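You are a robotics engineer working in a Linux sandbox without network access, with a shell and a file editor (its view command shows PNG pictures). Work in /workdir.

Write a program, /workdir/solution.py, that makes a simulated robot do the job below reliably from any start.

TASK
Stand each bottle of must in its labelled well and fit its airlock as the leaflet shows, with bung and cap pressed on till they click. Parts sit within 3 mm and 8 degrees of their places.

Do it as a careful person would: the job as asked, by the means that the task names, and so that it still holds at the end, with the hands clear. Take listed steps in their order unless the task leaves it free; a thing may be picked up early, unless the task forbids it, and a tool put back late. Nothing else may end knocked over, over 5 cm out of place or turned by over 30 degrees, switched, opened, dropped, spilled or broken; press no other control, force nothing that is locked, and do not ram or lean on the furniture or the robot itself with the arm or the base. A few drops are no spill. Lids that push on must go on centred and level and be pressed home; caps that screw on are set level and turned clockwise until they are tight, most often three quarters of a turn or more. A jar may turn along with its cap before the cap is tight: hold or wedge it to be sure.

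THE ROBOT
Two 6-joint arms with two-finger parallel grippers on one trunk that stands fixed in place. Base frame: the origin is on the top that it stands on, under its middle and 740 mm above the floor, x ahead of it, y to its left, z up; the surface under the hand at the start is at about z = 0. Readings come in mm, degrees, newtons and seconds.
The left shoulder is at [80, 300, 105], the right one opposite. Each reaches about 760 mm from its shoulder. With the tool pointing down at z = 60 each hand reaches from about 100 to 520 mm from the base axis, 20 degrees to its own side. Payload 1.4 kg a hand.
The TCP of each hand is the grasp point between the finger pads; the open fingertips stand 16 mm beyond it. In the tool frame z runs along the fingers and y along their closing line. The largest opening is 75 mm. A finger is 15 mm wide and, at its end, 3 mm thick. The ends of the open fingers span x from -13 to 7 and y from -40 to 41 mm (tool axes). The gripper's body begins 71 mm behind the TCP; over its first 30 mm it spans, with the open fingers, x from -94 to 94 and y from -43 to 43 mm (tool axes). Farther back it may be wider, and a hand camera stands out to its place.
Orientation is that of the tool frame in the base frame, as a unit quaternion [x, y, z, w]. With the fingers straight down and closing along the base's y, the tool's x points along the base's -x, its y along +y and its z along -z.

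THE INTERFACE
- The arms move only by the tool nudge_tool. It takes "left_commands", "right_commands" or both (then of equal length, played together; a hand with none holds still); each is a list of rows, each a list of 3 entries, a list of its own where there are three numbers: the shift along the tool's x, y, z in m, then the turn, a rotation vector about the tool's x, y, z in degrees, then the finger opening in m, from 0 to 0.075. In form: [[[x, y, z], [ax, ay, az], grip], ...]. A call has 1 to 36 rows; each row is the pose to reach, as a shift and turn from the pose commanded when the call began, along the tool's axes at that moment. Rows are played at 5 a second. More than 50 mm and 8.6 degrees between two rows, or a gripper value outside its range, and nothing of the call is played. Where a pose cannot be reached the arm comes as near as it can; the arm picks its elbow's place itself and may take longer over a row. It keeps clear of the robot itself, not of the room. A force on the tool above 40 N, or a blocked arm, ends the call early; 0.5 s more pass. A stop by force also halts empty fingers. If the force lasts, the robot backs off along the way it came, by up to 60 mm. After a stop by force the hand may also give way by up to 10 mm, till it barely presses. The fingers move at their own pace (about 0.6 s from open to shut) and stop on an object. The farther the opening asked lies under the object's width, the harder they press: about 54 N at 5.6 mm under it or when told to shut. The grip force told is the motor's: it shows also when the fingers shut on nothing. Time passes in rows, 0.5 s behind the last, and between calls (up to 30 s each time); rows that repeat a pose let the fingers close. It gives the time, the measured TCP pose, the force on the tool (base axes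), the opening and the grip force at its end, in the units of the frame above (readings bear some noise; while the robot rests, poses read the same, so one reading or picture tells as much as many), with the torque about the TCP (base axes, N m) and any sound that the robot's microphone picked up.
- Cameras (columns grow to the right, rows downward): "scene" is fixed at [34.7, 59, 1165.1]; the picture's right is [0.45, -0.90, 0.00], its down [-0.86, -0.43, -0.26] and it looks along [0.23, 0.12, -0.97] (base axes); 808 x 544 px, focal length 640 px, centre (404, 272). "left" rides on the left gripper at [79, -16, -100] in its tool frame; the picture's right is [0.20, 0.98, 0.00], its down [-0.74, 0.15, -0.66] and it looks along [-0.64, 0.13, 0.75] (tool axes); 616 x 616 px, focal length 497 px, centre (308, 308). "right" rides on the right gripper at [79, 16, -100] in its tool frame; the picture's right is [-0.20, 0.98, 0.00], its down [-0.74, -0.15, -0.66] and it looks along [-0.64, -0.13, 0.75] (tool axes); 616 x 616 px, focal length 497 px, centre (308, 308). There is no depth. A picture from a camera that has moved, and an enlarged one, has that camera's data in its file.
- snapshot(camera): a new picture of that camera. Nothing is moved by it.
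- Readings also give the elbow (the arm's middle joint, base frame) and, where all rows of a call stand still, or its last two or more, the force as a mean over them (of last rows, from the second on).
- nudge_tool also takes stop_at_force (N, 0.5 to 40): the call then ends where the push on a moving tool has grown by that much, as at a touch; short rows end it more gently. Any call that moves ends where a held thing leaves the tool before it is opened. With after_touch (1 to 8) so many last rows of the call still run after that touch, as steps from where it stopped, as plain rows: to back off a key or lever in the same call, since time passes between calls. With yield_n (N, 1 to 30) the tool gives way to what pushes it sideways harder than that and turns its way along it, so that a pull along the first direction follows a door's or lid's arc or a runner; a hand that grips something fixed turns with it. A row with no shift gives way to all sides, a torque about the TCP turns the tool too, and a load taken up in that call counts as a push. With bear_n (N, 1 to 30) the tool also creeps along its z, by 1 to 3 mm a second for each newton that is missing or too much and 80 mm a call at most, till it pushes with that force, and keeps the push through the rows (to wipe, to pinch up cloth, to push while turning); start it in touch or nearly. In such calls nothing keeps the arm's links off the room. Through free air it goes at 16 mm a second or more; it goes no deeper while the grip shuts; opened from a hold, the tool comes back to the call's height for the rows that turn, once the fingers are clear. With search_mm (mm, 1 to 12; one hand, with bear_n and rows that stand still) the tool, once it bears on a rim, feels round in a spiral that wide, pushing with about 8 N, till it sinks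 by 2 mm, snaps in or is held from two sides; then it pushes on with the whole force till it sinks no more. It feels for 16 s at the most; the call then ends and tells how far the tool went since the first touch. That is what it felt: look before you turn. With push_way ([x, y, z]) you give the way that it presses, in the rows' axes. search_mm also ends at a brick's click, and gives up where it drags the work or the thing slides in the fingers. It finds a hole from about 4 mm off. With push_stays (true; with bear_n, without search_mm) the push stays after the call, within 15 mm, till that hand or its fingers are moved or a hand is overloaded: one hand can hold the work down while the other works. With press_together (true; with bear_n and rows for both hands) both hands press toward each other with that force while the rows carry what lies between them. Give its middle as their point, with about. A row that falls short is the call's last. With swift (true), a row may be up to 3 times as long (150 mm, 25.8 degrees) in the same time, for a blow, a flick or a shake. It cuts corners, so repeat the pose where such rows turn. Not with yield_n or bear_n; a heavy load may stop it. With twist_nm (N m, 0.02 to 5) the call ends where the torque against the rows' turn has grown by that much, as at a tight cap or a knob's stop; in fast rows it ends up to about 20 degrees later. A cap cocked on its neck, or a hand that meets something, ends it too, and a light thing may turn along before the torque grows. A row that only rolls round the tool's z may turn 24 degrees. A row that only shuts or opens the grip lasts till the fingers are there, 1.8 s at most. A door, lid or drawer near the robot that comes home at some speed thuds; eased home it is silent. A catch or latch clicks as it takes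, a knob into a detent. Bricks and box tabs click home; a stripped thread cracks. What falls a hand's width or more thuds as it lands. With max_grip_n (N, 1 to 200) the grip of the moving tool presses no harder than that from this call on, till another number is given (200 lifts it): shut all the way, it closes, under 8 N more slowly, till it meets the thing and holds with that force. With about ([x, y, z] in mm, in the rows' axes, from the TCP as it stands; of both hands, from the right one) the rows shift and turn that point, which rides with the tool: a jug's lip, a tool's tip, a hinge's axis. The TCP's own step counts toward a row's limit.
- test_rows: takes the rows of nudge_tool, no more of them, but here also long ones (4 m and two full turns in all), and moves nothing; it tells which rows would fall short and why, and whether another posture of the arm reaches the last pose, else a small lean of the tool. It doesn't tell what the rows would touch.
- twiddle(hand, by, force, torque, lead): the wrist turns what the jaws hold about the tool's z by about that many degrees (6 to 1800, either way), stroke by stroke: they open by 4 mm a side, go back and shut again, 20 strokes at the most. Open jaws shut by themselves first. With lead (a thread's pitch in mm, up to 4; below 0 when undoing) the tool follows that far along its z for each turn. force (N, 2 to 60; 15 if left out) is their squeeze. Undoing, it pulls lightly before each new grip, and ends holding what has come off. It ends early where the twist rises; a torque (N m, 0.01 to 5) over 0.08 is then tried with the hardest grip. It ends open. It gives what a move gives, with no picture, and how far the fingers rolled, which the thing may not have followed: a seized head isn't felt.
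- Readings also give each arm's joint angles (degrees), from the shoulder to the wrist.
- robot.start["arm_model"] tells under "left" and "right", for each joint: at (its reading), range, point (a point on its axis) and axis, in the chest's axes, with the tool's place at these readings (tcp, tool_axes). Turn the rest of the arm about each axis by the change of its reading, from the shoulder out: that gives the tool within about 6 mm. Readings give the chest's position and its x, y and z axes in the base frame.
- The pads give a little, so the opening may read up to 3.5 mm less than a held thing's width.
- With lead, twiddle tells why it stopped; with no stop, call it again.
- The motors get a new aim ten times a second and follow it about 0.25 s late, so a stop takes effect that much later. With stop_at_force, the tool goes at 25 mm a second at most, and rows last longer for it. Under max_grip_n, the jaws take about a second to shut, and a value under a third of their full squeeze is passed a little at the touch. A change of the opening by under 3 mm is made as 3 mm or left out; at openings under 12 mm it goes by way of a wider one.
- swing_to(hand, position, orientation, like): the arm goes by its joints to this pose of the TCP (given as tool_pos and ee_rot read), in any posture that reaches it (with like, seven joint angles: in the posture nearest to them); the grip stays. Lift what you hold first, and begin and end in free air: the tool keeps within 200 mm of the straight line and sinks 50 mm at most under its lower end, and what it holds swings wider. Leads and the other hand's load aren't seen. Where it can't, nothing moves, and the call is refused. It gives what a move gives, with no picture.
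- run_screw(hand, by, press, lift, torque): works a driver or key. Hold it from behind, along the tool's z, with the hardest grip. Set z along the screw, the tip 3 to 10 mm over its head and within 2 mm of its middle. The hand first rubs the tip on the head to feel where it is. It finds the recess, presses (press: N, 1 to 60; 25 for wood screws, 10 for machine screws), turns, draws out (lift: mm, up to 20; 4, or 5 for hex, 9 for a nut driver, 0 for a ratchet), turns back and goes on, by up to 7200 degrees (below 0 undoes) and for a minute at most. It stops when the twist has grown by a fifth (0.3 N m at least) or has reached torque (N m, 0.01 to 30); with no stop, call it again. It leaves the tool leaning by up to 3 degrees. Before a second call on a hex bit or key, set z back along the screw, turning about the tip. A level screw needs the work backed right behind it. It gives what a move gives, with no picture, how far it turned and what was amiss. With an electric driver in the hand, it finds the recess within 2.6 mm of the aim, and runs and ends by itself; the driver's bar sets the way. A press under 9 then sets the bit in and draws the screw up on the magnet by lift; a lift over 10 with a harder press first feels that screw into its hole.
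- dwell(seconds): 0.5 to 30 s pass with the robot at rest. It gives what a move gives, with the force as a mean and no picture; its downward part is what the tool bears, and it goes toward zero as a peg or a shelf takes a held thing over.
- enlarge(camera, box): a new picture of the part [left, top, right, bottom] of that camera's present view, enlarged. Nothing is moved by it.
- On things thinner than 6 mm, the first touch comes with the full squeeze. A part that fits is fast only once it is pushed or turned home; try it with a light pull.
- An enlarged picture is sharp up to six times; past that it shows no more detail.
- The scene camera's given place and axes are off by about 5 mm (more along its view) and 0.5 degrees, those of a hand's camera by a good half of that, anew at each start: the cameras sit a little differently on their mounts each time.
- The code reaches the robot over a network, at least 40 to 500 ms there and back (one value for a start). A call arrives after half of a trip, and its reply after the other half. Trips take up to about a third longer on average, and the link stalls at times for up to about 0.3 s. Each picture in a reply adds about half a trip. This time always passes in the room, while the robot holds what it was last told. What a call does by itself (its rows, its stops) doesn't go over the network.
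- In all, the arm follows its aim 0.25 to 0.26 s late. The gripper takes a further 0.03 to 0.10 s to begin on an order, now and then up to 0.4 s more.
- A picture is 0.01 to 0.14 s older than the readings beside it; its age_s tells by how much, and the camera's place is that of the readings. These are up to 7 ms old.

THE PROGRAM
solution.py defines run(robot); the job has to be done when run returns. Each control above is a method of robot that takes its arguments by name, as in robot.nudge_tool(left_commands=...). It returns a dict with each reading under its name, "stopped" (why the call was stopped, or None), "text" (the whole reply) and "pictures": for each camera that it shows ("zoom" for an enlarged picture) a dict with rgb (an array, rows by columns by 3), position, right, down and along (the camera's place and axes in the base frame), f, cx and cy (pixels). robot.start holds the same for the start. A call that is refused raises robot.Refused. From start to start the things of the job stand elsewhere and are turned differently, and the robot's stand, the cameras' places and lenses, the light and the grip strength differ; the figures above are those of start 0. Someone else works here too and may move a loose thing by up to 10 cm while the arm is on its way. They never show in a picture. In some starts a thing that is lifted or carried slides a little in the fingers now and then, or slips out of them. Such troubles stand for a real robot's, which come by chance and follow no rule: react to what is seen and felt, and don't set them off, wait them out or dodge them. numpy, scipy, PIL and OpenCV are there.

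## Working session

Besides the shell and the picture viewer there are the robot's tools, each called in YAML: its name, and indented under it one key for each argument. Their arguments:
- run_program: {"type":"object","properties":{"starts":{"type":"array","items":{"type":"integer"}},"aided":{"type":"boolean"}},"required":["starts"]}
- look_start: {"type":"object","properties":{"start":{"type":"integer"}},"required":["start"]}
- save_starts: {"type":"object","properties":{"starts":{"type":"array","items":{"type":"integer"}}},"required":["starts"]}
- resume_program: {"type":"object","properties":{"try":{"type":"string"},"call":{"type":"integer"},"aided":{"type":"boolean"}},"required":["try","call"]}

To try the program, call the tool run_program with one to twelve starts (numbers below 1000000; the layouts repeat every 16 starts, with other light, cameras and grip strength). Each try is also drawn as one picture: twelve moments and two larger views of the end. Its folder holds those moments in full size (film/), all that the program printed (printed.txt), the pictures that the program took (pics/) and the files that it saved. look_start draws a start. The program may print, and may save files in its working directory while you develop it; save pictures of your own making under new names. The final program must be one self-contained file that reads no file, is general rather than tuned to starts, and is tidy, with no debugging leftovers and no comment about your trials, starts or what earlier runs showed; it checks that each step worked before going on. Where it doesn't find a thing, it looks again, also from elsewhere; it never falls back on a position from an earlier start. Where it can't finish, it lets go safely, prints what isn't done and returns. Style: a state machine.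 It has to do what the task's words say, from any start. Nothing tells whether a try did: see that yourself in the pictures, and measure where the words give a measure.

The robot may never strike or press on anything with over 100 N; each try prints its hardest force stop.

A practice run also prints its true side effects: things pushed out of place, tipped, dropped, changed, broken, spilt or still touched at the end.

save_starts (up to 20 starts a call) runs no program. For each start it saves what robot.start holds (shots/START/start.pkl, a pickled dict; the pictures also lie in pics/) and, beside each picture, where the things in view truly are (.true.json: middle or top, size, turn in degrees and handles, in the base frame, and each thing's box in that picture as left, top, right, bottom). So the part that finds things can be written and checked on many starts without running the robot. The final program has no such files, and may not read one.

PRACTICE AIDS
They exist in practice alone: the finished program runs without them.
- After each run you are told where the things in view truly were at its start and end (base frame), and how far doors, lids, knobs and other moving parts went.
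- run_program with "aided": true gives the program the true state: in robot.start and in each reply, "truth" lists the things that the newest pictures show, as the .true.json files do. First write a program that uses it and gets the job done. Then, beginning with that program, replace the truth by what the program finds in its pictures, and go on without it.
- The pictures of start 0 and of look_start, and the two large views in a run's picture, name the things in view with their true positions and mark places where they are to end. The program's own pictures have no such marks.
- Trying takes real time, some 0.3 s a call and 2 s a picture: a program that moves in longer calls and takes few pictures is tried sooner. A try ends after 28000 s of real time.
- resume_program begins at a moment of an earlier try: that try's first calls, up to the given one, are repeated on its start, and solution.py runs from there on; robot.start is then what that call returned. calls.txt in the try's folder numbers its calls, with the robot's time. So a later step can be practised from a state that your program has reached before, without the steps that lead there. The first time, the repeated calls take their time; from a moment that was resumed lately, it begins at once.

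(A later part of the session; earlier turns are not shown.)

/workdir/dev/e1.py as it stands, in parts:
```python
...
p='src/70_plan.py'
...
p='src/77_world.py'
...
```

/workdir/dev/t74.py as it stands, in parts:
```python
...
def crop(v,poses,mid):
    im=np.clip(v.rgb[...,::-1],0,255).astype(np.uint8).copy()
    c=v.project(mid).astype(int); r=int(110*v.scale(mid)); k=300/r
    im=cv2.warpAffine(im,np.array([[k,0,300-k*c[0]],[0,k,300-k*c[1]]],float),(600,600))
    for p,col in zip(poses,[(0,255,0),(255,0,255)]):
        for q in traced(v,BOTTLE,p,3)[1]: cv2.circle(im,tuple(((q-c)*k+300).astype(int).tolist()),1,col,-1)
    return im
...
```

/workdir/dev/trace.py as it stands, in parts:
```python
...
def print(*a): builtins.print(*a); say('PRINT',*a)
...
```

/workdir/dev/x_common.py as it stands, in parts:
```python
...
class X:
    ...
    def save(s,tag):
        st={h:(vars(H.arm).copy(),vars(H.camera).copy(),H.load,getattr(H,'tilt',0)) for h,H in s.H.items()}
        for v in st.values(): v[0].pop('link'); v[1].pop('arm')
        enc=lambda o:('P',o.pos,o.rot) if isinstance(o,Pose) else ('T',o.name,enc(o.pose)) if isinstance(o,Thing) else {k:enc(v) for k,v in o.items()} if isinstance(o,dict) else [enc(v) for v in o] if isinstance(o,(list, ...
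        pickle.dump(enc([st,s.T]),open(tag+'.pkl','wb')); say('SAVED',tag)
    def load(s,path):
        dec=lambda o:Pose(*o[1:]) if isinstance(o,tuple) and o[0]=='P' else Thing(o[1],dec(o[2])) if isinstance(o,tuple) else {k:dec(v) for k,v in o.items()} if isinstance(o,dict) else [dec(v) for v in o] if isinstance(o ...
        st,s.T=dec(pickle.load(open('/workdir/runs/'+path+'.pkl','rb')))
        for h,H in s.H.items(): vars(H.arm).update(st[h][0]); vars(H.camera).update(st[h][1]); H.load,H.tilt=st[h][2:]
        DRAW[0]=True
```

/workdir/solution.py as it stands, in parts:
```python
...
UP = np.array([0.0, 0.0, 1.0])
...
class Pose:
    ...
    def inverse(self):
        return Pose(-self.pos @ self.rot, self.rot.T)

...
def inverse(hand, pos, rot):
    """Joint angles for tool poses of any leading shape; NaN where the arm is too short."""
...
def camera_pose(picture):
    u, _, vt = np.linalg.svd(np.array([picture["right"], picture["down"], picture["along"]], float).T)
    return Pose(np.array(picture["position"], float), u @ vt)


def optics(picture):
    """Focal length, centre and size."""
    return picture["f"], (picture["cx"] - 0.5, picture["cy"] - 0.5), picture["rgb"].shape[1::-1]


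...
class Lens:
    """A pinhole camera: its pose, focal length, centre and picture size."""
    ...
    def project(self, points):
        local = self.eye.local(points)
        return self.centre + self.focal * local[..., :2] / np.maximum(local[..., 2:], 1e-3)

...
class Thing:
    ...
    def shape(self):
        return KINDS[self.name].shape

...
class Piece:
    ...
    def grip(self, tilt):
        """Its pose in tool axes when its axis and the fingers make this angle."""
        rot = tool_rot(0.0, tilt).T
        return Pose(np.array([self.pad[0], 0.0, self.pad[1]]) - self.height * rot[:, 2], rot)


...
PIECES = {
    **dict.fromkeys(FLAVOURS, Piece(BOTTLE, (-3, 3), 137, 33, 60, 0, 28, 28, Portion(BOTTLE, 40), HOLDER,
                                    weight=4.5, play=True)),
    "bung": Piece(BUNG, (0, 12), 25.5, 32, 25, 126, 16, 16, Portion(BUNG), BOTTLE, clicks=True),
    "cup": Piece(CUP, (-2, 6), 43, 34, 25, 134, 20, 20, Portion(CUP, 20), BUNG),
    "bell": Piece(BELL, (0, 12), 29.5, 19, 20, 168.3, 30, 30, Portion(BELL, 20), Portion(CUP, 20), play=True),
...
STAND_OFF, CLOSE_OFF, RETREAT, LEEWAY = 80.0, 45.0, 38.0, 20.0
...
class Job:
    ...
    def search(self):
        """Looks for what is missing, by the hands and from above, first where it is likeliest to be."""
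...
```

run_program:
  starts: [200,201,202,203,204,205,206,207]

```text
start 200: the program ran to its end; ended at 1719 s after 982 calls; force stops 0; side effects: none; picture: runs/056_start200/film.png
truly, at the start (base frame, mm): bottle holder middle [168.0, 0.0, 19.0], turned 85.0 degrees; plum must bottle middle [377.0, 227.0, 71.0], turned -60.0 degrees; airlock cup middle [559.0, -285.0, 32.0], turned 109.0 degrees; airlock bell middle [382.0, -178.0, 17.0], turned 42.0 degrees; grape must bottle middle [443.0, 29.0, 71.0], turned -133.0 degrees; airlock cup middle [501.0, -53.0, 32.0], turned 96.0 degrees; airlock bell middle [271.0, -116.0, 17.0], turned 46.0 degrees; quince must bottle middle [313.0, 60.0, 71.0], turned 154.0 degrees; airlock cup middle [503.0, -267.0, 17.0], turned 142.0 degrees; airlock bell middle [529.0, -468.0, 17.0], turned -164.0 degrees; rubber bung middle [66.0, 77.0, 14.0], turned -54.0 degrees; airlock cap middle [358.0, -509.0, 12.0], turned -51.0 degrees; rubber bung middle [369.0, 145.0, 14.0], turned -62.0 degrees; airlock cap middle [243.0, -245.0, 12.0], turned -67.0 degrees; rubber bung middle [161.0, 226.0, 14.0], turned 173.0 degrees; airlock cap middle [245.0, -497.0, 12.0], turned 53.0 degrees
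truly, at the end (base frame, mm): bottle holder middle [191.0, 49.0, 19.0], turned 85.0 degrees; plum must bottle middle [184.0, -47.0, 81.0], turned -113.0 degrees; grape must bottle middle [193.0, 48.0, 81.0], turned 171.0 degrees; airlock cup middle [199.0, 144.0, 176.0], turned 147.0 degrees; quince must bottle middle [199.0, 144.0, 81.0], turned 109.0 degrees; airlock cup middle [193.0, 48.0, 176.0], turned 119.0 degrees; airlock cap middle [199.0, 144.0, 204.0], turned 62.0 degrees; rubber bung middle [199.0, 144.0, 150.0], turned -40.0 degrees; airlock cap middle [193.0, 48.0, 204.0], turned -50.0 degrees; rubber bung middle [193.0, 48.0, 150.0], turned -149.0 degrees; airlock cap middle [184.0, -47.0, 204.0], turned 179.0 degrees
All three airlocks are fitted.

start 201: the program ran to its end; ended at 1957 s after 971 calls; force stops 0; side effects: none; picture: runs/056_start201/film.png
truly, at the start (base frame, mm): bottle holder middle [301.0, 77.0, 19.0], turned 72.0 degrees; plum must bottle middle [428.0, 436.0, 71.0], turned 16.0 degrees; airlock cup middle [386.0, -152.0, 32.0], turned 125.0 degrees; airlock bell middle [434.0, -14.0, 17.0], turned 76.0 degrees; grape must bottle middle [179.0, 319.0, 71.0], turned 89.0 degrees; airlock cup middle [626.0, -254.0, 32.0], turned -172.0 degrees; airlock bell middle [347.0, -218.0, 17.0], turned 135.0 degrees; quince must bottle middle [456.0, 63.0, 71.0], turned 168.0 degrees; airlock cup middle [449.0, -104.0, 32.0], turned -152.0 degrees; airlock bell middle [371.0, -469.0, 17.0], turned 121.0 degrees; rubber bung middle [138.0, -8.0, 14.0], turned 8.0 degrees; airlock cap middle [187.0, -298.0, 12.0], turned -16.0 degrees; airlock cap middle [256.0, -215.0, 12.0], turned -24.0 degrees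; rubber bung middle [372.0, 303.0, 14.0], turned 138.0 degrees; airlock cap middle [256.0, -302.0, 12.0], turned -122.0 degrees; airlock holder middle [440.0, -320.0, 15.0], turned -90.0 degrees
truly, at the end (base frame, mm): bottle holder middle [301.0, 77.0, 19.0], turned 72.0 degrees; plum must bottle middle [271.0, -14.0, 81.0], turned -64.0 degrees; airlock cup middle [300.0, 77.0, 176.0], turned 161.0 degrees; grape must bottle middle [300.0, 77.0, 81.0], turned 21.0 degrees; airlock cup middle [271.0, -14.0, 176.0], turned -144.0 degrees; quince must bottle middle [329.0, 167.0, 81.0], turned 172.0 degrees; airlock cup middle [329.0, 167.0, 176.0], turned -117.0 degrees; rubber bung middle [329.0, 167.0, 150.0], turned 55.0 degrees; airlock cap middle [271.0, -14.0, 204.0], turned 62.0 degrees; rubber bung middle [271.0, -14.0, 150.0], turned 163.0 degrees; airlock cap middle [329.0, 167.0, 204.0], turned 15.0 degrees; airlock cap middle [300.0, 77.0, 204.0], turned -15.0 degrees
Setback in fetch: the bell is not to be seen where it should be
All three airlocks are fitted.

start 202: the program ran to its end; ended at 1830 s after 948 calls; force stops 0; side effects: none; picture: runs/056_start202/film.png
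truly, at the start (base frame, mm): bottle holder middle [307.0, 204.0, 19.0], turned -89.0 degrees; plum must bottle middle [575.0, 485.0, 71.0], turned 37.0 degrees; airlock cup middle [537.0, -158.0, 32.0], turned 41.0 degrees; airlock bell middle [160.0, 24.0, 17.0], turned -172.0 degrees; grape must bottle middle [177.0, 417.0, 71.0], turned -58.0 degrees; airlock cup middle [161.0, -46.0, 32.0], turned -123.0 degrees; airlock bell middle [471.0, 172.0, 17.0], turned -129.0 degrees; quince must bottle middle [301.0, 561.0, 71.0], turned -50.0 degrees; airlock cup middle [535.0, -264.0, 32.0], turned 49.0 degrees; airlock bell middle [331.0, -30.0, 17.0], turned -142.0 degrees; rubber bung middle [186.0, 167.0, 14.0], turned -108.0 degrees; airlock cap middle [413.0, 142.0, 12.0], turned 73.0 degrees; rubber bung middle [402.0, 461.0, 14.0], turned -40.0 degrees; airlock cap middle [434.0, 65.0, 12.0], turned 87.0 degrees; rubber bung middle [121.0, 497.0, 14.0], turned -165.0 degrees; airlock cap middle [279.0, -125.0, 12.0], turned 7.0 degrees
truly, at the end (base frame, mm): bottle holder middle [307.0, 204.0, 19.0], turned -89.0 degrees; plum must bottle middle [304.0, 299.0, 81.0], turned 20.0 degrees; grape must bottle middle [308.0, 205.0, 81.0], turned -140.0 degrees; airlock cup middle [307.0, 106.0, 176.0], turned 28.0 degrees; quince must bottle middle [307.0, 106.0, 81.0], turned -142.0 degrees; airlock cup middle [304.0, 299.0, 176.0], turned 168.0 degrees; rubber bung middle [307.0, 106.0, 150.0], turned -120.0 degrees; airlock cap middle [304.0, 299.0, 204.0], turned 175.0 degrees; airlock cap middle [307.0, 106.0, 204.0], turned 97.0 degrees; rubber bung middle [304.0, 299.0, 150.0], turned 92.0 degrees
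Setback in fetch: the cup is not to be seen where it should be
Setback in carry: the right arm was stopped: stopped in row 6 (right hand): the held thing left the tool; the commanded pose is now the measured one
Setback in fetch: the cup lies otherwise than it seemed
All three airlocks are fitted.

start 203: the program ran to its end; ended at 1387 s after 776 calls; force stops 0; side effects: none; picture: runs/056_start203/film.png
truly, at the start (base frame, mm): bottle holder middle [315.0, 1.0, 19.0], turned -96.0 degrees; plum must bottle middle [485.0, 150.0, 71.0], turned 115.0 degrees; airlock cup middle [142.0, -74.0, 32.0], turned 134.0 degrees; airlock bell middle [365.0, -454.0, 17.0], turned -88.0 degrees; grape must bottle middle [573.0, 339.0, 71.0], turned -170.0 degrees; airlock cup middle [417.0, 62.0, 32.0], turned 98.0 degrees; airlock bell middle [184.0, -224.0, 17.0], turned 95.0 degrees; quince must bottle middle [447.0, -87.0, 71.0], turned 89.0 degrees; airlock cup middle [514.0, -207.0, 32.0], turned 178.0 degrees; airlock bell middle [386.0, -180.0, 17.0], turned 58.0 degrees; rubber bung middle [116.0, 146.0, 14.0], turned -118.0 degrees; airlock cap middle [310.0, -262.0, 12.0], turned 44.0 degrees; rubber bung middle [478.0, 272.0, 14.0], turned -142.0 degrees; rubber bung middle [319.0, 217.0, 14.0], turned -47.0 degrees; airlock cap middle [268.0, -471.0, 12.0], turned 61.0 degrees; airlock holder middle [440.0, -320.0, 15.0], turned -90.0 degrees
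truly, at the end (base frame, mm): bottle holder middle [315.0, 1.0, 19.0], turned -96.0 degrees; plum must bottle middle [323.0, 96.0, 81.0], turned 93.0 degrees; grape must bottle middle [316.0, 0.0, 81.0], turned 137.0 degrees; airlock cup middle [323.0, 96.0, 176.0], turned 52.0 degrees; airlock bell middle [307.0, -98.0, 195.0], turned 115.0 degrees; quince must bottle middle [306.0, -96.0, 81.0], turned 98.0 degrees; rubber bung middle [323.0, 96.0, 150.0], turned -157.0 degrees; airlock cap middle [323.0, 96.0, 204.0], turned 110.0 degrees; airlock cap middle [306.0, -96.0, 204.0], turned 133.0 degrees; airlock cap middle [315.0, 0.0, 204.0], turned 165.0 degrees
Setback in fetch: the bell is not to be seen where it should be
All three airlocks are fitted.

start 204: the program ran to its end; ended at 1803 s after 900 calls; force stops 0; side effects: none; picture: runs/056_start204/film.png
truly, at the start (base frame, mm): bottle holder middle [294.0, -24.0, 19.0], turned -86.0 degrees; plum must bottle middle [503.0, -3.0, 71.0], turned -56.0 degrees; airlock cup middle [152.0, -146.0, 32.0], turned -50.0 degrees; airlock bell middle [208.0, -76.0, 17.0], turned 70.0 degrees; grape must bottle middle [356.0, 378.0, 71.0], turned -38.0 degrees; airlock cup middle [401.0, -127.0, 32.0], turned 142.0 degrees; airlock bell middle [86.0, -133.0, 17.0], turned 155.0 degrees; quince must bottle middle [504.0, 122.0, 71.0], turned -76.0 degrees; airlock cup middle [367.0, -494.0, 32.0], turned 54.0 degrees; airlock bell middle [504.0, -91.0, 17.0], turned -157.0 degrees; rubber bung middle [399.0, 192.0, 14.0], turned -83.0 degrees; airlock cap middle [275.0, -342.0, 12.0], turned -100.0 degrees; rubber bung middle [473.0, 375.0, 14.0], turned 66.0 degrees;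 airlock cap middle [371.0, -253.0, 12.0], turned -117.0 degrees; rubber bung middle [267.0, 270.0, 14.0], turned 118.0 degrees; airlock cap middle [300.0, -253.0, 12.0], turned 105.0 degrees
truly, at the end (base frame, mm): bottle holder middle [294.0, -25.0, 19.0], turned -86.0 degrees; plum must bottle middle [288.0, 68.0, 81.0], turned -65.0 degrees; grape must bottle middle [294.0, -24.0, 81.0], turned -104.0 degrees; airlock cup middle [287.0, 68.0, 176.0], turned -159.0 degrees; airlock bell middle [287.0, 67.0, 195.0], turned -142.0 degrees; quince must bottle middle [300.0, -120.0, 81.0], turned -113.0 degrees; airlock cap middle [287.0, 68.0, 204.0], turned -2.0 degrees; airlock cap middle [293.0, -25.0, 204.0], turned -74.0 degrees; rubber bung middle [288.0, 68.0, 150.0], turned 57.0 degrees; airlock cap middle [300.0, -120.0, 204.0], turned 157.0 degrees
All three airlocks are fitted.

start 205: the program ran to its end; ended at 1523 s after 961 calls; force stops 0; side effects: none; picture: runs/056_start205/film.png
truly, at the start (base frame, mm): bottle holder middle [295.0, 54.0, 19.0], turned -85.0 degrees; plum must bottle middle [273.0, 397.0, 71.0], turned 60.0 degrees; airlock cup middle [228.0, -206.0, 32.0], turned 74.0 degrees; airlock bell middle [433.0, -438.0, 17.0], turned 47.0 degrees; grape must bottle middle [214.0, 547.0, 71.0], turned 116.0 degrees; airlock cup middle [532.0, 56.0, 32.0], turned 160.0 degrees; airlock bell middle [187.0, -29.0, 17.0], turned 78.0 degrees; quince must bottle middle [496.0, 151.0, 71.0], turned -178.0 degrees; airlock cup middle [160.0, -286.0, 32.0], turned 16.0 degrees; airlock bell middle [230.0, -128.0, 17.0], turned -96.0 degrees; rubber bung middle [447.0, 247.0, 14.0], turned -147.0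 degrees; airlock cap middle [344.0, -141.0, 12.0], turned -104.0 degrees; rubber bung middle [396.0, 95.0, 14.0], turned 159.0 degrees; airlock cap middle [508.0, -76.0, 12.0], turned 89.0 degrees; rubber bung middle [181.0, 211.0, 14.0], turned -28.0 degrees; airlock cap middle [227.0, -483.0, 12.0], turned 72.0 degrees
truly, at the end (base frame, mm): bottle holder middle [295.0, 54.0, 19.0], turned -85.0 degrees; plum must bottle middle [286.0, 150.0, 81.0], turned 9.0 degrees; airlock cup middle [285.0, 149.0, 176.0], turned 119.0 degrees; grape must bottle middle [293.0, 52.0, 81.0], turned 12.0 degrees; quince must bottle middle [304.0, -42.0, 81.0], turned 151.0 degrees; airlock cup middle [293.0, 52.0, 176.0], turned 84.0 degrees; rubber bung middle [286.0, 150.0, 150.0], turned -166.0 degrees; airlock cap middle [293.0, 52.0, 204.0], turned -124.0 degrees; airlock cap middle [285.0, 149.0, 204.0], turned 111.0 degrees; rubber bung middle [293.0, 52.0, 150.0], turned -49.0 degrees; airlock cap middle [304.0, -42.0, 204.0], turned -173.0 degrees
Setback in fetch: the bung is not to be seen where it should be
All three airlocks are fitted.

start 206: the program ran to its end; ended at 1376 s after 824 calls; force stops 0; side effects: none; picture: runs/056_start206/film.png
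truly, at the start (base frame, mm): bottle holder middle [310.0, -200.0, 19.0], turned -90.0 degrees; airlock cup middle [580.0, -492.0, 32.0], turned -35.0 degrees; airlock bell middle [300.0, -671.0, 17.0], turned -154.0 degrees; grape must bottle middle [133.0, 93.0, 71.0], turned 130.0 degrees; airlock cup middle [467.0, -184.0, 32.0], turned -5.0 degrees; airlock bell middle [352.0, -523.0, 17.0], turned -125.0 degrees; quince must bottle middle [436.0, -1.0, 71.0], turned -64.0 degrees; airlock cup middle [472.0, -662.0, 32.0], turned 128.0 degrees; rubber bung middle [122.0, 1.0, 14.0], turned 84.0 degrees; airlock cap middle [404.0, -95.0, 12.0], turned -175.0 degrees; rubber bung middle [580.0, 106.0, 14.0], turned -27.0 degrees; airlock cap middle [291.0, -509.0, 12.0], turned 54.0 degrees; rubber bung middle [206.0, -25.0, 14.0], turned -85.0 degrees; airlock cap middle [333.0, -420.0, 12.0], turned 64.0 degrees; airlock holder middle [440.0, -520.0, 15.0], turned -90.0 degrees
truly, at the end (base frame, mm): bottle holder middle [310.0, -200.0, 19.0], turned -90.0 degrees; plum must bottle middle [310.0, -106.0, 81.0], turned 111.0 degrees; airlock cup middle [310.0, -106.0, 176.0], turned -8.0 degrees; grape must bottle middle [311.0, -202.0, 81.0], turned 74.0 degrees; airlock cup middle [310.0, -295.0, 176.0], turned -70.0 degrees; quince must bottle middle [310.0, -295.0, 81.0], turned -106.0 degrees; airlock cup middle [311.0, -201.0, 176.0], turned -170.0 degrees; rubber bung middle [310.0, -295.0, 150.0], turned -8.0 degrees; airlock cap middle [310.0, -106.0, 204.0], turned -118.0 degrees; rubber bung middle [310.0, -106.0, 150.0], turned -68.0 degrees; airlock cap middle [311.0, -201.0, 204.0], turned 116.0 degrees; rubber bung middle [311.0, -202.0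, 150.0], turned -120.0 degrees; airlock cap middle [310.0, -295.0, 204.0], turned 67.0 degrees
All three airlocks are fitted.

start 207: the program ran to its end; ended at 1805 s after 984 calls; force stops 0; side effects: none; picture: runs/056_start207/film.png
truly, at the start (base frame, mm): bottle holder middle [216.0, 226.0, 19.0], turned -88.0 degrees; plum must bottle middle [352.0, 527.0, 71.0], turned 51.0 degrees; airlock cup middle [443.0, 157.0, 17.0], turned -26.0 degrees; airlock bell middle [400.0, 291.0, 17.0], turned -79.0 degrees; grape must bottle middle [427.0, 806.0, 71.0], turned 49.0 degrees; airlock cup middle [413.0, 53.0, 40.0], turned 142.0 degrees; airlock bell middle [143.0, 21.0, 17.0], turned 22.0 degrees; quince must bottle middle [434.0, 673.0, 71.0], turned 69.0 degrees; airlock cup middle [228.0, -146.0, 32.0], turned 157.0 degrees; airlock bell middle [308.0, -21.0, 17.0], turned 96.0 degrees; rubber bung middle [279.0, 781.0, 14.0], turned -99.0 degrees; airlock cap middle [214.0, -7.0, 12.0], turned -36.0 degrees; rubber bung middle [217.0, 745.0, 14.0], turned 35.0 degrees; airlock cap middle [629.0, 56.0, 12.0], turned 133.0 degrees; rubber bung middle [129.0, 483.0, 14.0], turned 172.0 degrees; airlock cap middle [348.0, 186.0, 12.0], turned -120.0 degrees
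truly, at the end (base frame, mm): bottle holder middle [216.0, 226.0, 19.0], turned -88.0 degrees; plum must bottle middle [214.0, 322.0, 81.0], turned 37.0 degrees; airlock cup middle [221.0, 128.0, 176.0], turned -9.0 degrees; grape must bottle middle [218.0, 225.0, 81.0], turned -24.0 degrees; airlock cup middle [217.0, 225.0, 176.0], turned -145.0 degrees; quince must bottle middle [221.0, 129.0, 81.0], turned -21.0 degrees; rubber bung middle [218.0, 225.0, 150.0], turned -180.0 degrees; airlock cap middle [221.0, 128.0, 204.0], turned -57.0 degrees; airlock cap middle [213.0, 322.0, 204.0], turned 158.0 degrees; rubber bung middle [221.0, 129.0, 150.0], turned 106.0 degrees; airlock cap middle [217.0, 225.0, 204.0], turned -126.0 degrees
Setback in carry: the bung below is not to be seen where it should be
Setback in carry: the bung below is not to be seen where it should be
Setback in carry: the bung below is not to be seen where it should be
Setback in carry: the bung below is not to be seen where it should be
All three airlocks are fitted.
```

```bash
cd /workdir && md5sum solution.py /tmp/final_a.py && ls runs | tail -9 | tr '\n' ' ' && echo && ls runs/056_start200 && ls runs/056_start200/pics | wc -l && ls runs/056_start200/pics | head -8 && ls runs/056_start200/film
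```

```text
08d37e29282c8c6dce374fa5e9eb8183  solution.py
08d37e29282c8c6dce374fa5e9eb8183  /tmp/final_a.py
055_start301 056_start200 056_start201 056_start202 056_start203 056_start204 056_start205 056_start206 056_start207 
calls.txt
film
film.png
pics
printed.txt
solution.py
768
000_left.json
000_left.png
000_right.json
000_right.png
000_scene.json
000_scene.png
001_left.json
001_left.png
00_0s.png
01_48s.png
02_163s.png
03_274s.png
04_385s.png
05_587s.png
06_808s.png
07_968s.png
08_1115s.png
09_1268s.png
10_1617s.png
11_1719s.png
```

View /workdir/runs/056_start200/film.png

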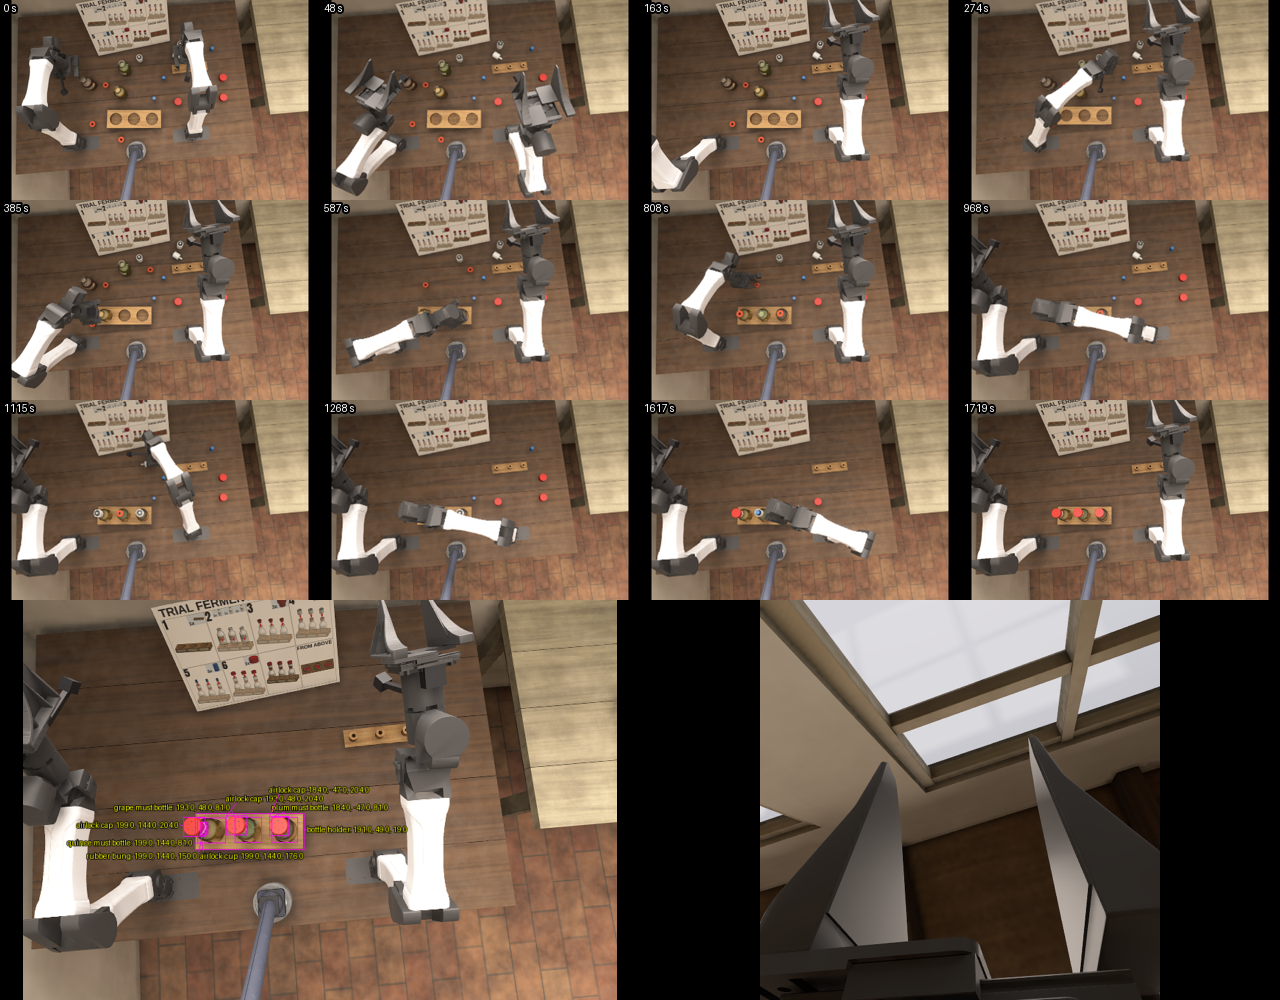

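View /workdir/runs/056_start207/film.png

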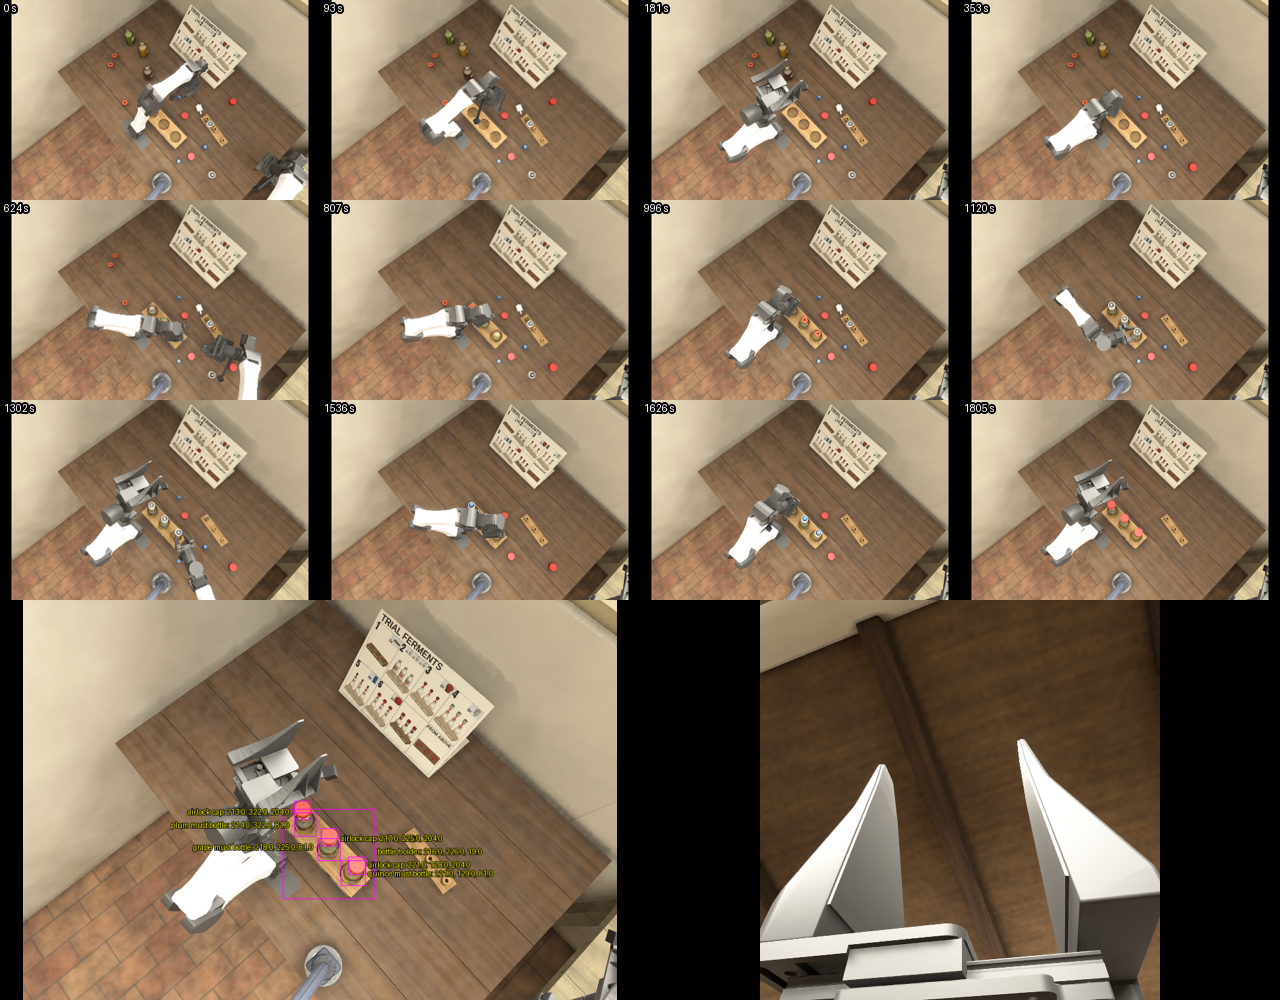

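```bash
cd /workdir/runs/056_start207 && ls pics/*.png | wc -l && cat pics/150_zoom.json 2>/dev/null | head -c 600; echo; ls pics/*.png | sed -n '200,206p'; awk '$2>=880 && $2<=1290 {printf "%s:%s:%s ", $1,int($2),substr($4,1,3)}' calls.txt | fold -w 230 | head -20
```

```text
405

pics/518_zoom.png
pics/519_scene.png
pics/520_zoom.png
pics/521_zoom.png
pics/522_zoom.png
pics/523_zoom.png
pics/524_zoom.png
449:881:nud 450:882:nud 451:883:enl 452:886:nud 453:887:nud 454:890:nud 455:890:enl 456:899:nud 457:901:nud 458:901:enl 459:904:nud 460:904:enl 461:907:nud 462:908:enl 463:911:nud 464:911:enl 465:914:nud 466:916:nud 467:916:enl 46
8:918:nud 469:922:nud 470:925:nud 471:927:nud 472:928:nud 473:930:nud 474:932:nud 475:932:enl 476:934:sna 477:934:enl 478:935:enl 479:935:enl 480:935:enl 481:936:enl 482:936:enl 483:942:nud 484:942:sna 485:946:nud 486:946:enl 487:
949:nud 488:951:nud 489:952:nud 490:954:nud 491:954:enl 492:957:nud 493:959:nud 494:961:nud 495:962:enl 496:969:nud 497:969:enl 498:972:nud 499:973:nud 500:974:enl 501:976:nud 502:978:nud 503:978:enl 504:981:nud 505:982:enl 506:98
5:nud 507:986:nud 508:986:enl 509:989:nud 510:990:nud 511:991:nud 512:994:nud 513:994:enl 514:995:sna 515:996:enl 516:996:enl 517:996:enl 518:997:enl 519:997:enl 520:998:enl 521:1006:nud 522:1006:sna 523:1009:nud 524:1011:nud 525:
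1013:nud 526:1013:enl 527:1016:nud 528:1018:nud 529:1020:nud 530:1021:nud 531:1021:enl 532:1024:nud 533:1026:nud 534:1028:nud 535:1029:enl 536:1035:nud 537:1035:enl 538:1038:nud 539:1040:nud 540:1042:nud 541:1044:nud 542:1044:enl 
543:1047:nud 544:1048:nud 545:1048:enl 546:1051:nud 547:1052:enl 548:1055:nud 549:1056:nud 550:1056:enl 551:1059:nud 552:1060:nud 553:1061:nud 554:1064:nud 555:1064:enl 556:1065:sna 557:1066:enl 558:1066:enl 559:1067:enl 560:1067:
enl 561:1067:enl 562:1068:enl 563:1079:nud 564:1079:sna 565:1083:nud 566:1084:nud 567:1086:nud 568:1088:nud 569:1088:enl 570:1091:nud 571:1093:nud 572:1095:nud 573:1095:enl 574:1098:nud 575:1099:nud 576:1102:nud 577:1102:enl 578:1
111:nud 579:1111:enl 580:1113:nud 581:1113:sna 582:1114:enl 583:1114:enl 584:1114:enl 585:1115:enl 586:1115:enl 587:1116:enl 588:1117:enl 589:1119:nud 590:1119:sna 591:1120:enl 592:1120:enl 593:1120:enl 594:1121:enl 595:1121:enl 5
96:1122:enl 597:1123:enl 598:1125:nud 599:1125:sna 600:1125:enl 601:1126:enl 602:1126:enl 603:1127:enl 604:1127:enl 605:1127:enl 606:1129:enl 607:1131:nud 608:1131:sna 609:1131:enl 610:1132:enl 611:1132:enl 612:1132:enl 613:1133:e
nl 614:1133:enl 615:1146:nud 616:1146:enl 617:1149:nud 618:1151:nud 619:1153:nud 620:1155:nud 621:1156:nud 622:1157:nud 623:1159:nud 624:1162:nud 625:1162:sna 626:1163:enl 627:1163:enl 628:1163:enl 629:1164:enl 630:1164:enl 631:11
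65:enl 632:1177:nud 633:1178:nud 634:1186:nud 635:1187:sna 636:1190:nud 637:1190:enl 638:1193:nud 639:1195:nud 640:1196:nud 641:1198:nud 642:1198:enl 643:1201:nud 644:1203:nud 645:1205:nud 646:1205:enl 647:1211:nud 648:1211:enl 64
9:1215:nud 650:1216:nud 651:1218:nud 652:1220:nud 653:1222:nud 654:1224:nud 655:1226:nud 656:1228:nud 657:1229:nud 658:1230:nud 659:1234:nud 660:1234:sna 661:1234:enl 662:1235:enl 663:1235:enl 664:1235:enl 665:1236:enl 666:1236:en
l 667:1240:nud 668:1240:sna 669:1244:nud 670:1245:nud 671:1247:nud 672:1247:enl 673:1250:nud 674:1252:nud 675:1254:nud 676:1256:nud 677:1256:enl 678:1259:nud 679:1260:nud 680:1263:nud 681:1263:enl 682:1271:nud 683:1271:enl 684:127
4:nud 685:1275:nud 686:1277:nud 687:1279:nud 688:1279:enl 689:1282:nud 690:1284:nud 691:1285:nud 692:1287:nud 693:1287:enl 
```

```bash
cd /workdir/runs/056_start207 && ls pics/*.png | sed -n '236,282p' | xargs -n1 basename | tr '\n' ' '; python3 - <<'EOF'
import glob,os,re
calls=[l.split() for l in open('calls.txt') if re.match(r'\d',l)]
P=sorted(glob.glob('pics/*.png'))
hand=[p for p in P if not p.endswith('scene.png')]
print(len(P),sum(c[3] in('enlarge','snapshot') for c in calls))
pc=[int(c[0]) for c in calls if c[3] in('enlarge','snapshot')]
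P=[p for p in P if not os.path.basename(p).startswith('000')]
print(len(P),len(pc),[(n,os.path.basename(p)) for n,p in zip(pc,P) if n in (577,579,581,590,599,608,616,648)])
EOF
```

```text
602_zoom.png 603_zoom.png 604_zoom.png 605_zoom.png 606_zoom.png 607_zoom.png 609_left.png 614_zoom.png 618_zoom.png 622_zoom.png 624_zoom.png 626_scene.png 627_zoom.png 628_zoom.png 629_zoom.png 630_zoom.png 631_zoom.png 632_zoom.png 633_zoom.png 635_scene.png 636_zoom.png 637_zoom.png 638_zoom.png 639_zoom.png 640_zoom.png 641_zoom.png 642_zoom.png 644_scene.png 645_zoom.png 646_zoom.png 647_zoom.png 648_zoom.png 649_zoom.png 650_zoom.png 651_zoom.png 653_scene.png 654_zoom.png 655_zoom.png 656_zoom.png 657_zoom.png 658_zoom.png 659_zoom.png 661_zoom.png 670_scene.png 671_zoom.png 672_zoom.png 673_zoom.png 405 402
402 402 [(577, '602_zoom.png'), (579, '603_zoom.png'), (581, '604_zoom.png'), (590, '624_zoom.png'), (599, '633_zoom.png'), (608, '642_zoom.png'), (616, '650_zoom.png'), (648, '672_zoom.png')]
```

```bash
cd /workdir && python3 - <<'EOF'
from PIL import Image
ims=[Image.open(f'runs/056_start207/pics/{n}_zoom.png').convert('RGB').resize((400,400)) for n in (624,633,651)]
o=Image.new('RGB',(1200,400))
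for i,m in enumerate(ims): o.paste(m,(400*i,0))
o.save('v/m207.png')
EOF
```

```text
(no output)
```

View /workdir/v/m207.png

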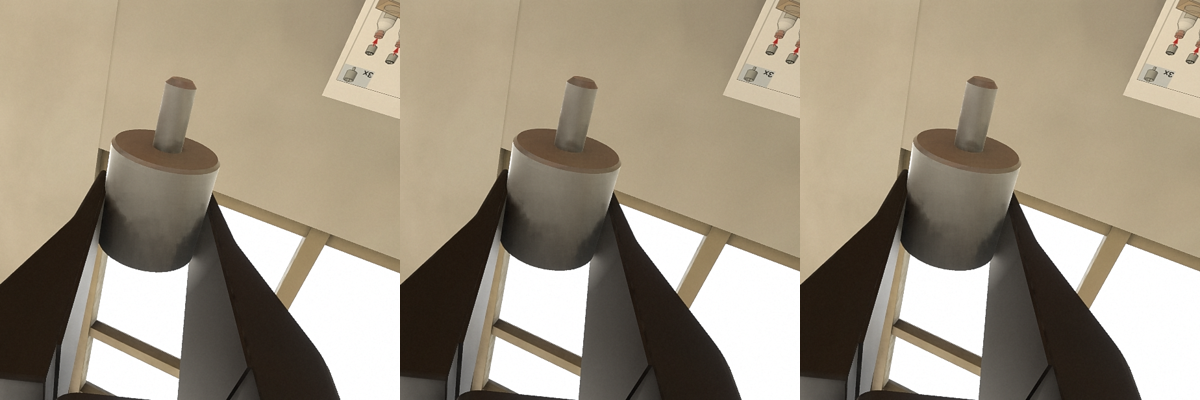

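```bash
cd /workdir/runs/056_start207 && ls film | tr '\n' ' '; for n in 609_left 614_zoom 618_zoom 622_zoom 624_zoom 633_zoom 651_zoom 661_zoom; do python3 -c "
import json;j=json.load(open('pics/$n.json'));print('$n',{k:(v if not isinstance(v,list) else [round(x,2) for x in v]) for k,v in j.items() if k in('position','along','down')})"; done; cd /workdir && python3 - <<'EOF'
from PIL import Image
import glob
d='runs/056_start207/'
ims=[Image.open(d+f'pics/{n}.png').convert('RGB').resize((300,300)) for n in ('609_left','614_zoom','618_zoom','622_zoom')]
o=Image.new('RGB',(1200,800))
for i,m in enumerate(ims): o.paste(m,(300*i,0))
f=Image.open(glob.glob(d+'film/*1120s.png')[0]).convert('RGB'); w,h=f.size
o.paste(f.crop((int(.25*w),int(.35*h),int(.75*w),int(.9*h))).resize((680,500)),(0,300))
o.paste(Image.open(d+'pics/661_zoom.png').convert('RGB').resize((500,500)),(690,300))
o.save('v/m207b.png')
EOF
```

```text
00_0s.png 01_93s.png 02_181s.png 03_353s.png 04_624s.png 05_807s.png 06_996s.png 07_1120s.png 08_1302s.png 09_1536s.png 10_1626s.png 11_1805s.png 609_left {'position': [413.1, 118.2, 217.9], 'down': [0.15, 0.84, 0.52], 'along': [0.21, 0.48, -0.85]}
614_zoom {'position': [422.0, 117.6, 168.9], 'down': [0.16, 0.86, 0.48], 'along': [0.18, 0.45, -0.87]}
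618_zoom {'position': [423.4, 111.0, 139.0], 'down': [0.16, 0.86, 0.48], 'along': [0.19, 0.45, -0.87]}
622_zoom {'position': [424.9, 110.9, 176.6], 'down': [0.17, 0.86, 0.48], 'along': [0.17, 0.45, -0.87]}
624_zoom {'position': [105.4, 162.8, 163.6], 'down': [-0.43, 0.38, 0.81], 'along': [0.81, -0.22, 0.54]}
633_zoom {'position': [105.5, 162.6, 163.5], 'down': [-0.43, 0.38, 0.82], 'along': [0.82, -0.22, 0.54]}
651_zoom {'position': [105.6, 162.6, 163.6], 'down': [-0.43, 0.38, 0.82], 'along': [0.82, -0.22, 0.54]}
661_zoom {'position': [303.1, 12.8, 179.6], 'down': [0.48, 0.7, 0.53], 'along': [0.27, 0.46, -0.85]}
```

View /workdir/v/m207b.png

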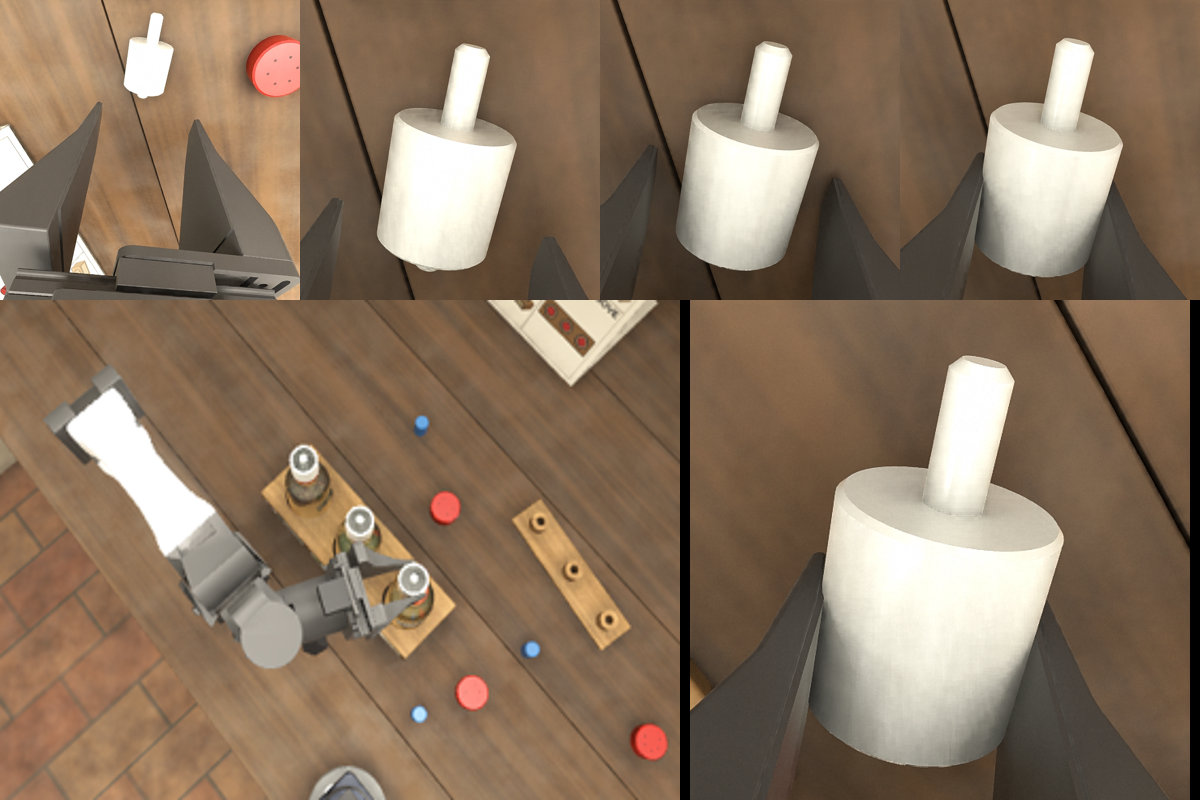

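```bash
cd /workdir && export OMP_NUM_THREADS=1 OPENBLAS_NUM_THREADS=1 && python3 - <<'EOF'
import glob,re,collections
C=collections.defaultdict(lambda:[0,0])
for f in sorted(glob.glob('runs/0[3-5]*/dev.txt')):
    cur=None
    for l in open(f):
        m=re.search(r'MOVE (\w+) .* tilt (-?\d+) cost .* -> (\w+)',l)
        if m:
            cur=(m[1],int(m[2])) if m[3]!='None' and m[1] in('bung','cup','bell','cap') else None
            if cur: C[cur][0]+=1
        elif cur and 'PRINT' in l and 'below is not' in l: C[cur][1]+=1; cur=None
for n in('bung','cup','bell','cap'): print(n,' '.join(f'{t}:{v[1]}/{v[0]}' for (k,t),v in sorted(C.items()) if k==n))
from solution import *
import pickle
fs=[]
for s in glob.glob('shots/*/start.pkl')[:40]:
    p=pickle.load(open(s,'rb'))['pictures']['left']; fs.append((round(p['f']),p['rgb'].shape[:2],round(np.degrees(np.arctan(p['cy']/p['f'])),1)))
print(sorted(set(fs),key=lambda x:x[2])[::5])
st=pickle.load(open('shots/0/start.pkl','rb')); p=st['pictures']['left']
tool=Pose(np.array(st['left_tool_pos']),Rotation.from_quat(st['left_ee_rot']).as_matrix()); mount=tool.inverse()@camera_pose(p)
for n,top in (('bung',142),('cup',154),('bell',190),('cap',190)):
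    pc=PIECES[n]; out=[]
    for t in range(49,96,7):
        part=Pose((pc.seat+pc.clear+LEEWAY)*UP); L=Lens(part@pc.grip(t).inverse()@mount,*optics(p))
        out.append(f'{t}:{L.project(top*UP)[1]:.0f}/{L.project((top-12)*UP)[1]:.0f}')
    print(n,*out)
EOF
```

```text
bung 21:1/12 28:0/52 35:1/89 42:0/4 49:0/3 56:0/6 63:0/2 70:0/1 91:0/2
cup 28:1/19 35:1/65 42:1/28 49:0/18 56:1/20 63:0/1 77:1/2 84:0/5 91:0/11
bell 28:0/2 35:2/96 42:2/21 49:1/5 56:0/3 84:0/1 91:0/5
cap 28:0/1 35:0/81 42:1/26 49:0/3 56:0/1
[(497, (616, 616), np.float64(31.8))]
bung 49:95/53 56:88/41 63:83/31 70:80/25 77:80/22 84:83/23 91:90/29
cup 49:46/3 56:33/-17 63:22/-34 70:14/-49 77:9/-59 84:10/-64 91:16/-62
bell 49:51/9 56:40/-8 63:30/-23 70:24/-36 77:20/-44 84:22/-47 91:28/-44
cap 49:92/49 56:84/36 63:78/26 70:75/18 77:74/15 84:78/15 91:85/22
```

```bash
cd /workdir && cat > dev/ends.py <<'EOF'
# per try: the last film frame, and the last three hand pictures taken before a scene look (the checks of the three caps)
import sys,glob,os
from PIL import Image,ImageDraw
runs=sys.argv[1:]; S=210; o=Image.new('RGB',(2*(3*S),S*((len(runs)+1)//2)))
for i,r in enumerate(runs):
    P=sorted(glob.glob(f'runs/{r}/pics/*.png'),key=lambda p:int(os.path.basename(p).split('_')[0]))
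    ks=[k-1 for k,p in enumerate(P) if p.endswith('scene.png')][-2:]+[len(P)-1]
    for j,k in enumerate(ks):
        o.paste(Image.open(P[k]).convert('RGB').resize((S,S)),((i%2)*3*S+j*S,(i//2)*S))
    ImageDraw.Draw(o).text(((i%2)*3*S+3,(i//2)*S+3),r,fill=(0,255,0))
o.save('v/ends.png')
EOF
python3 dev/ends.py 056_start20{0,1,2,3,4,5,6,7}
```

```text
(no output)
```

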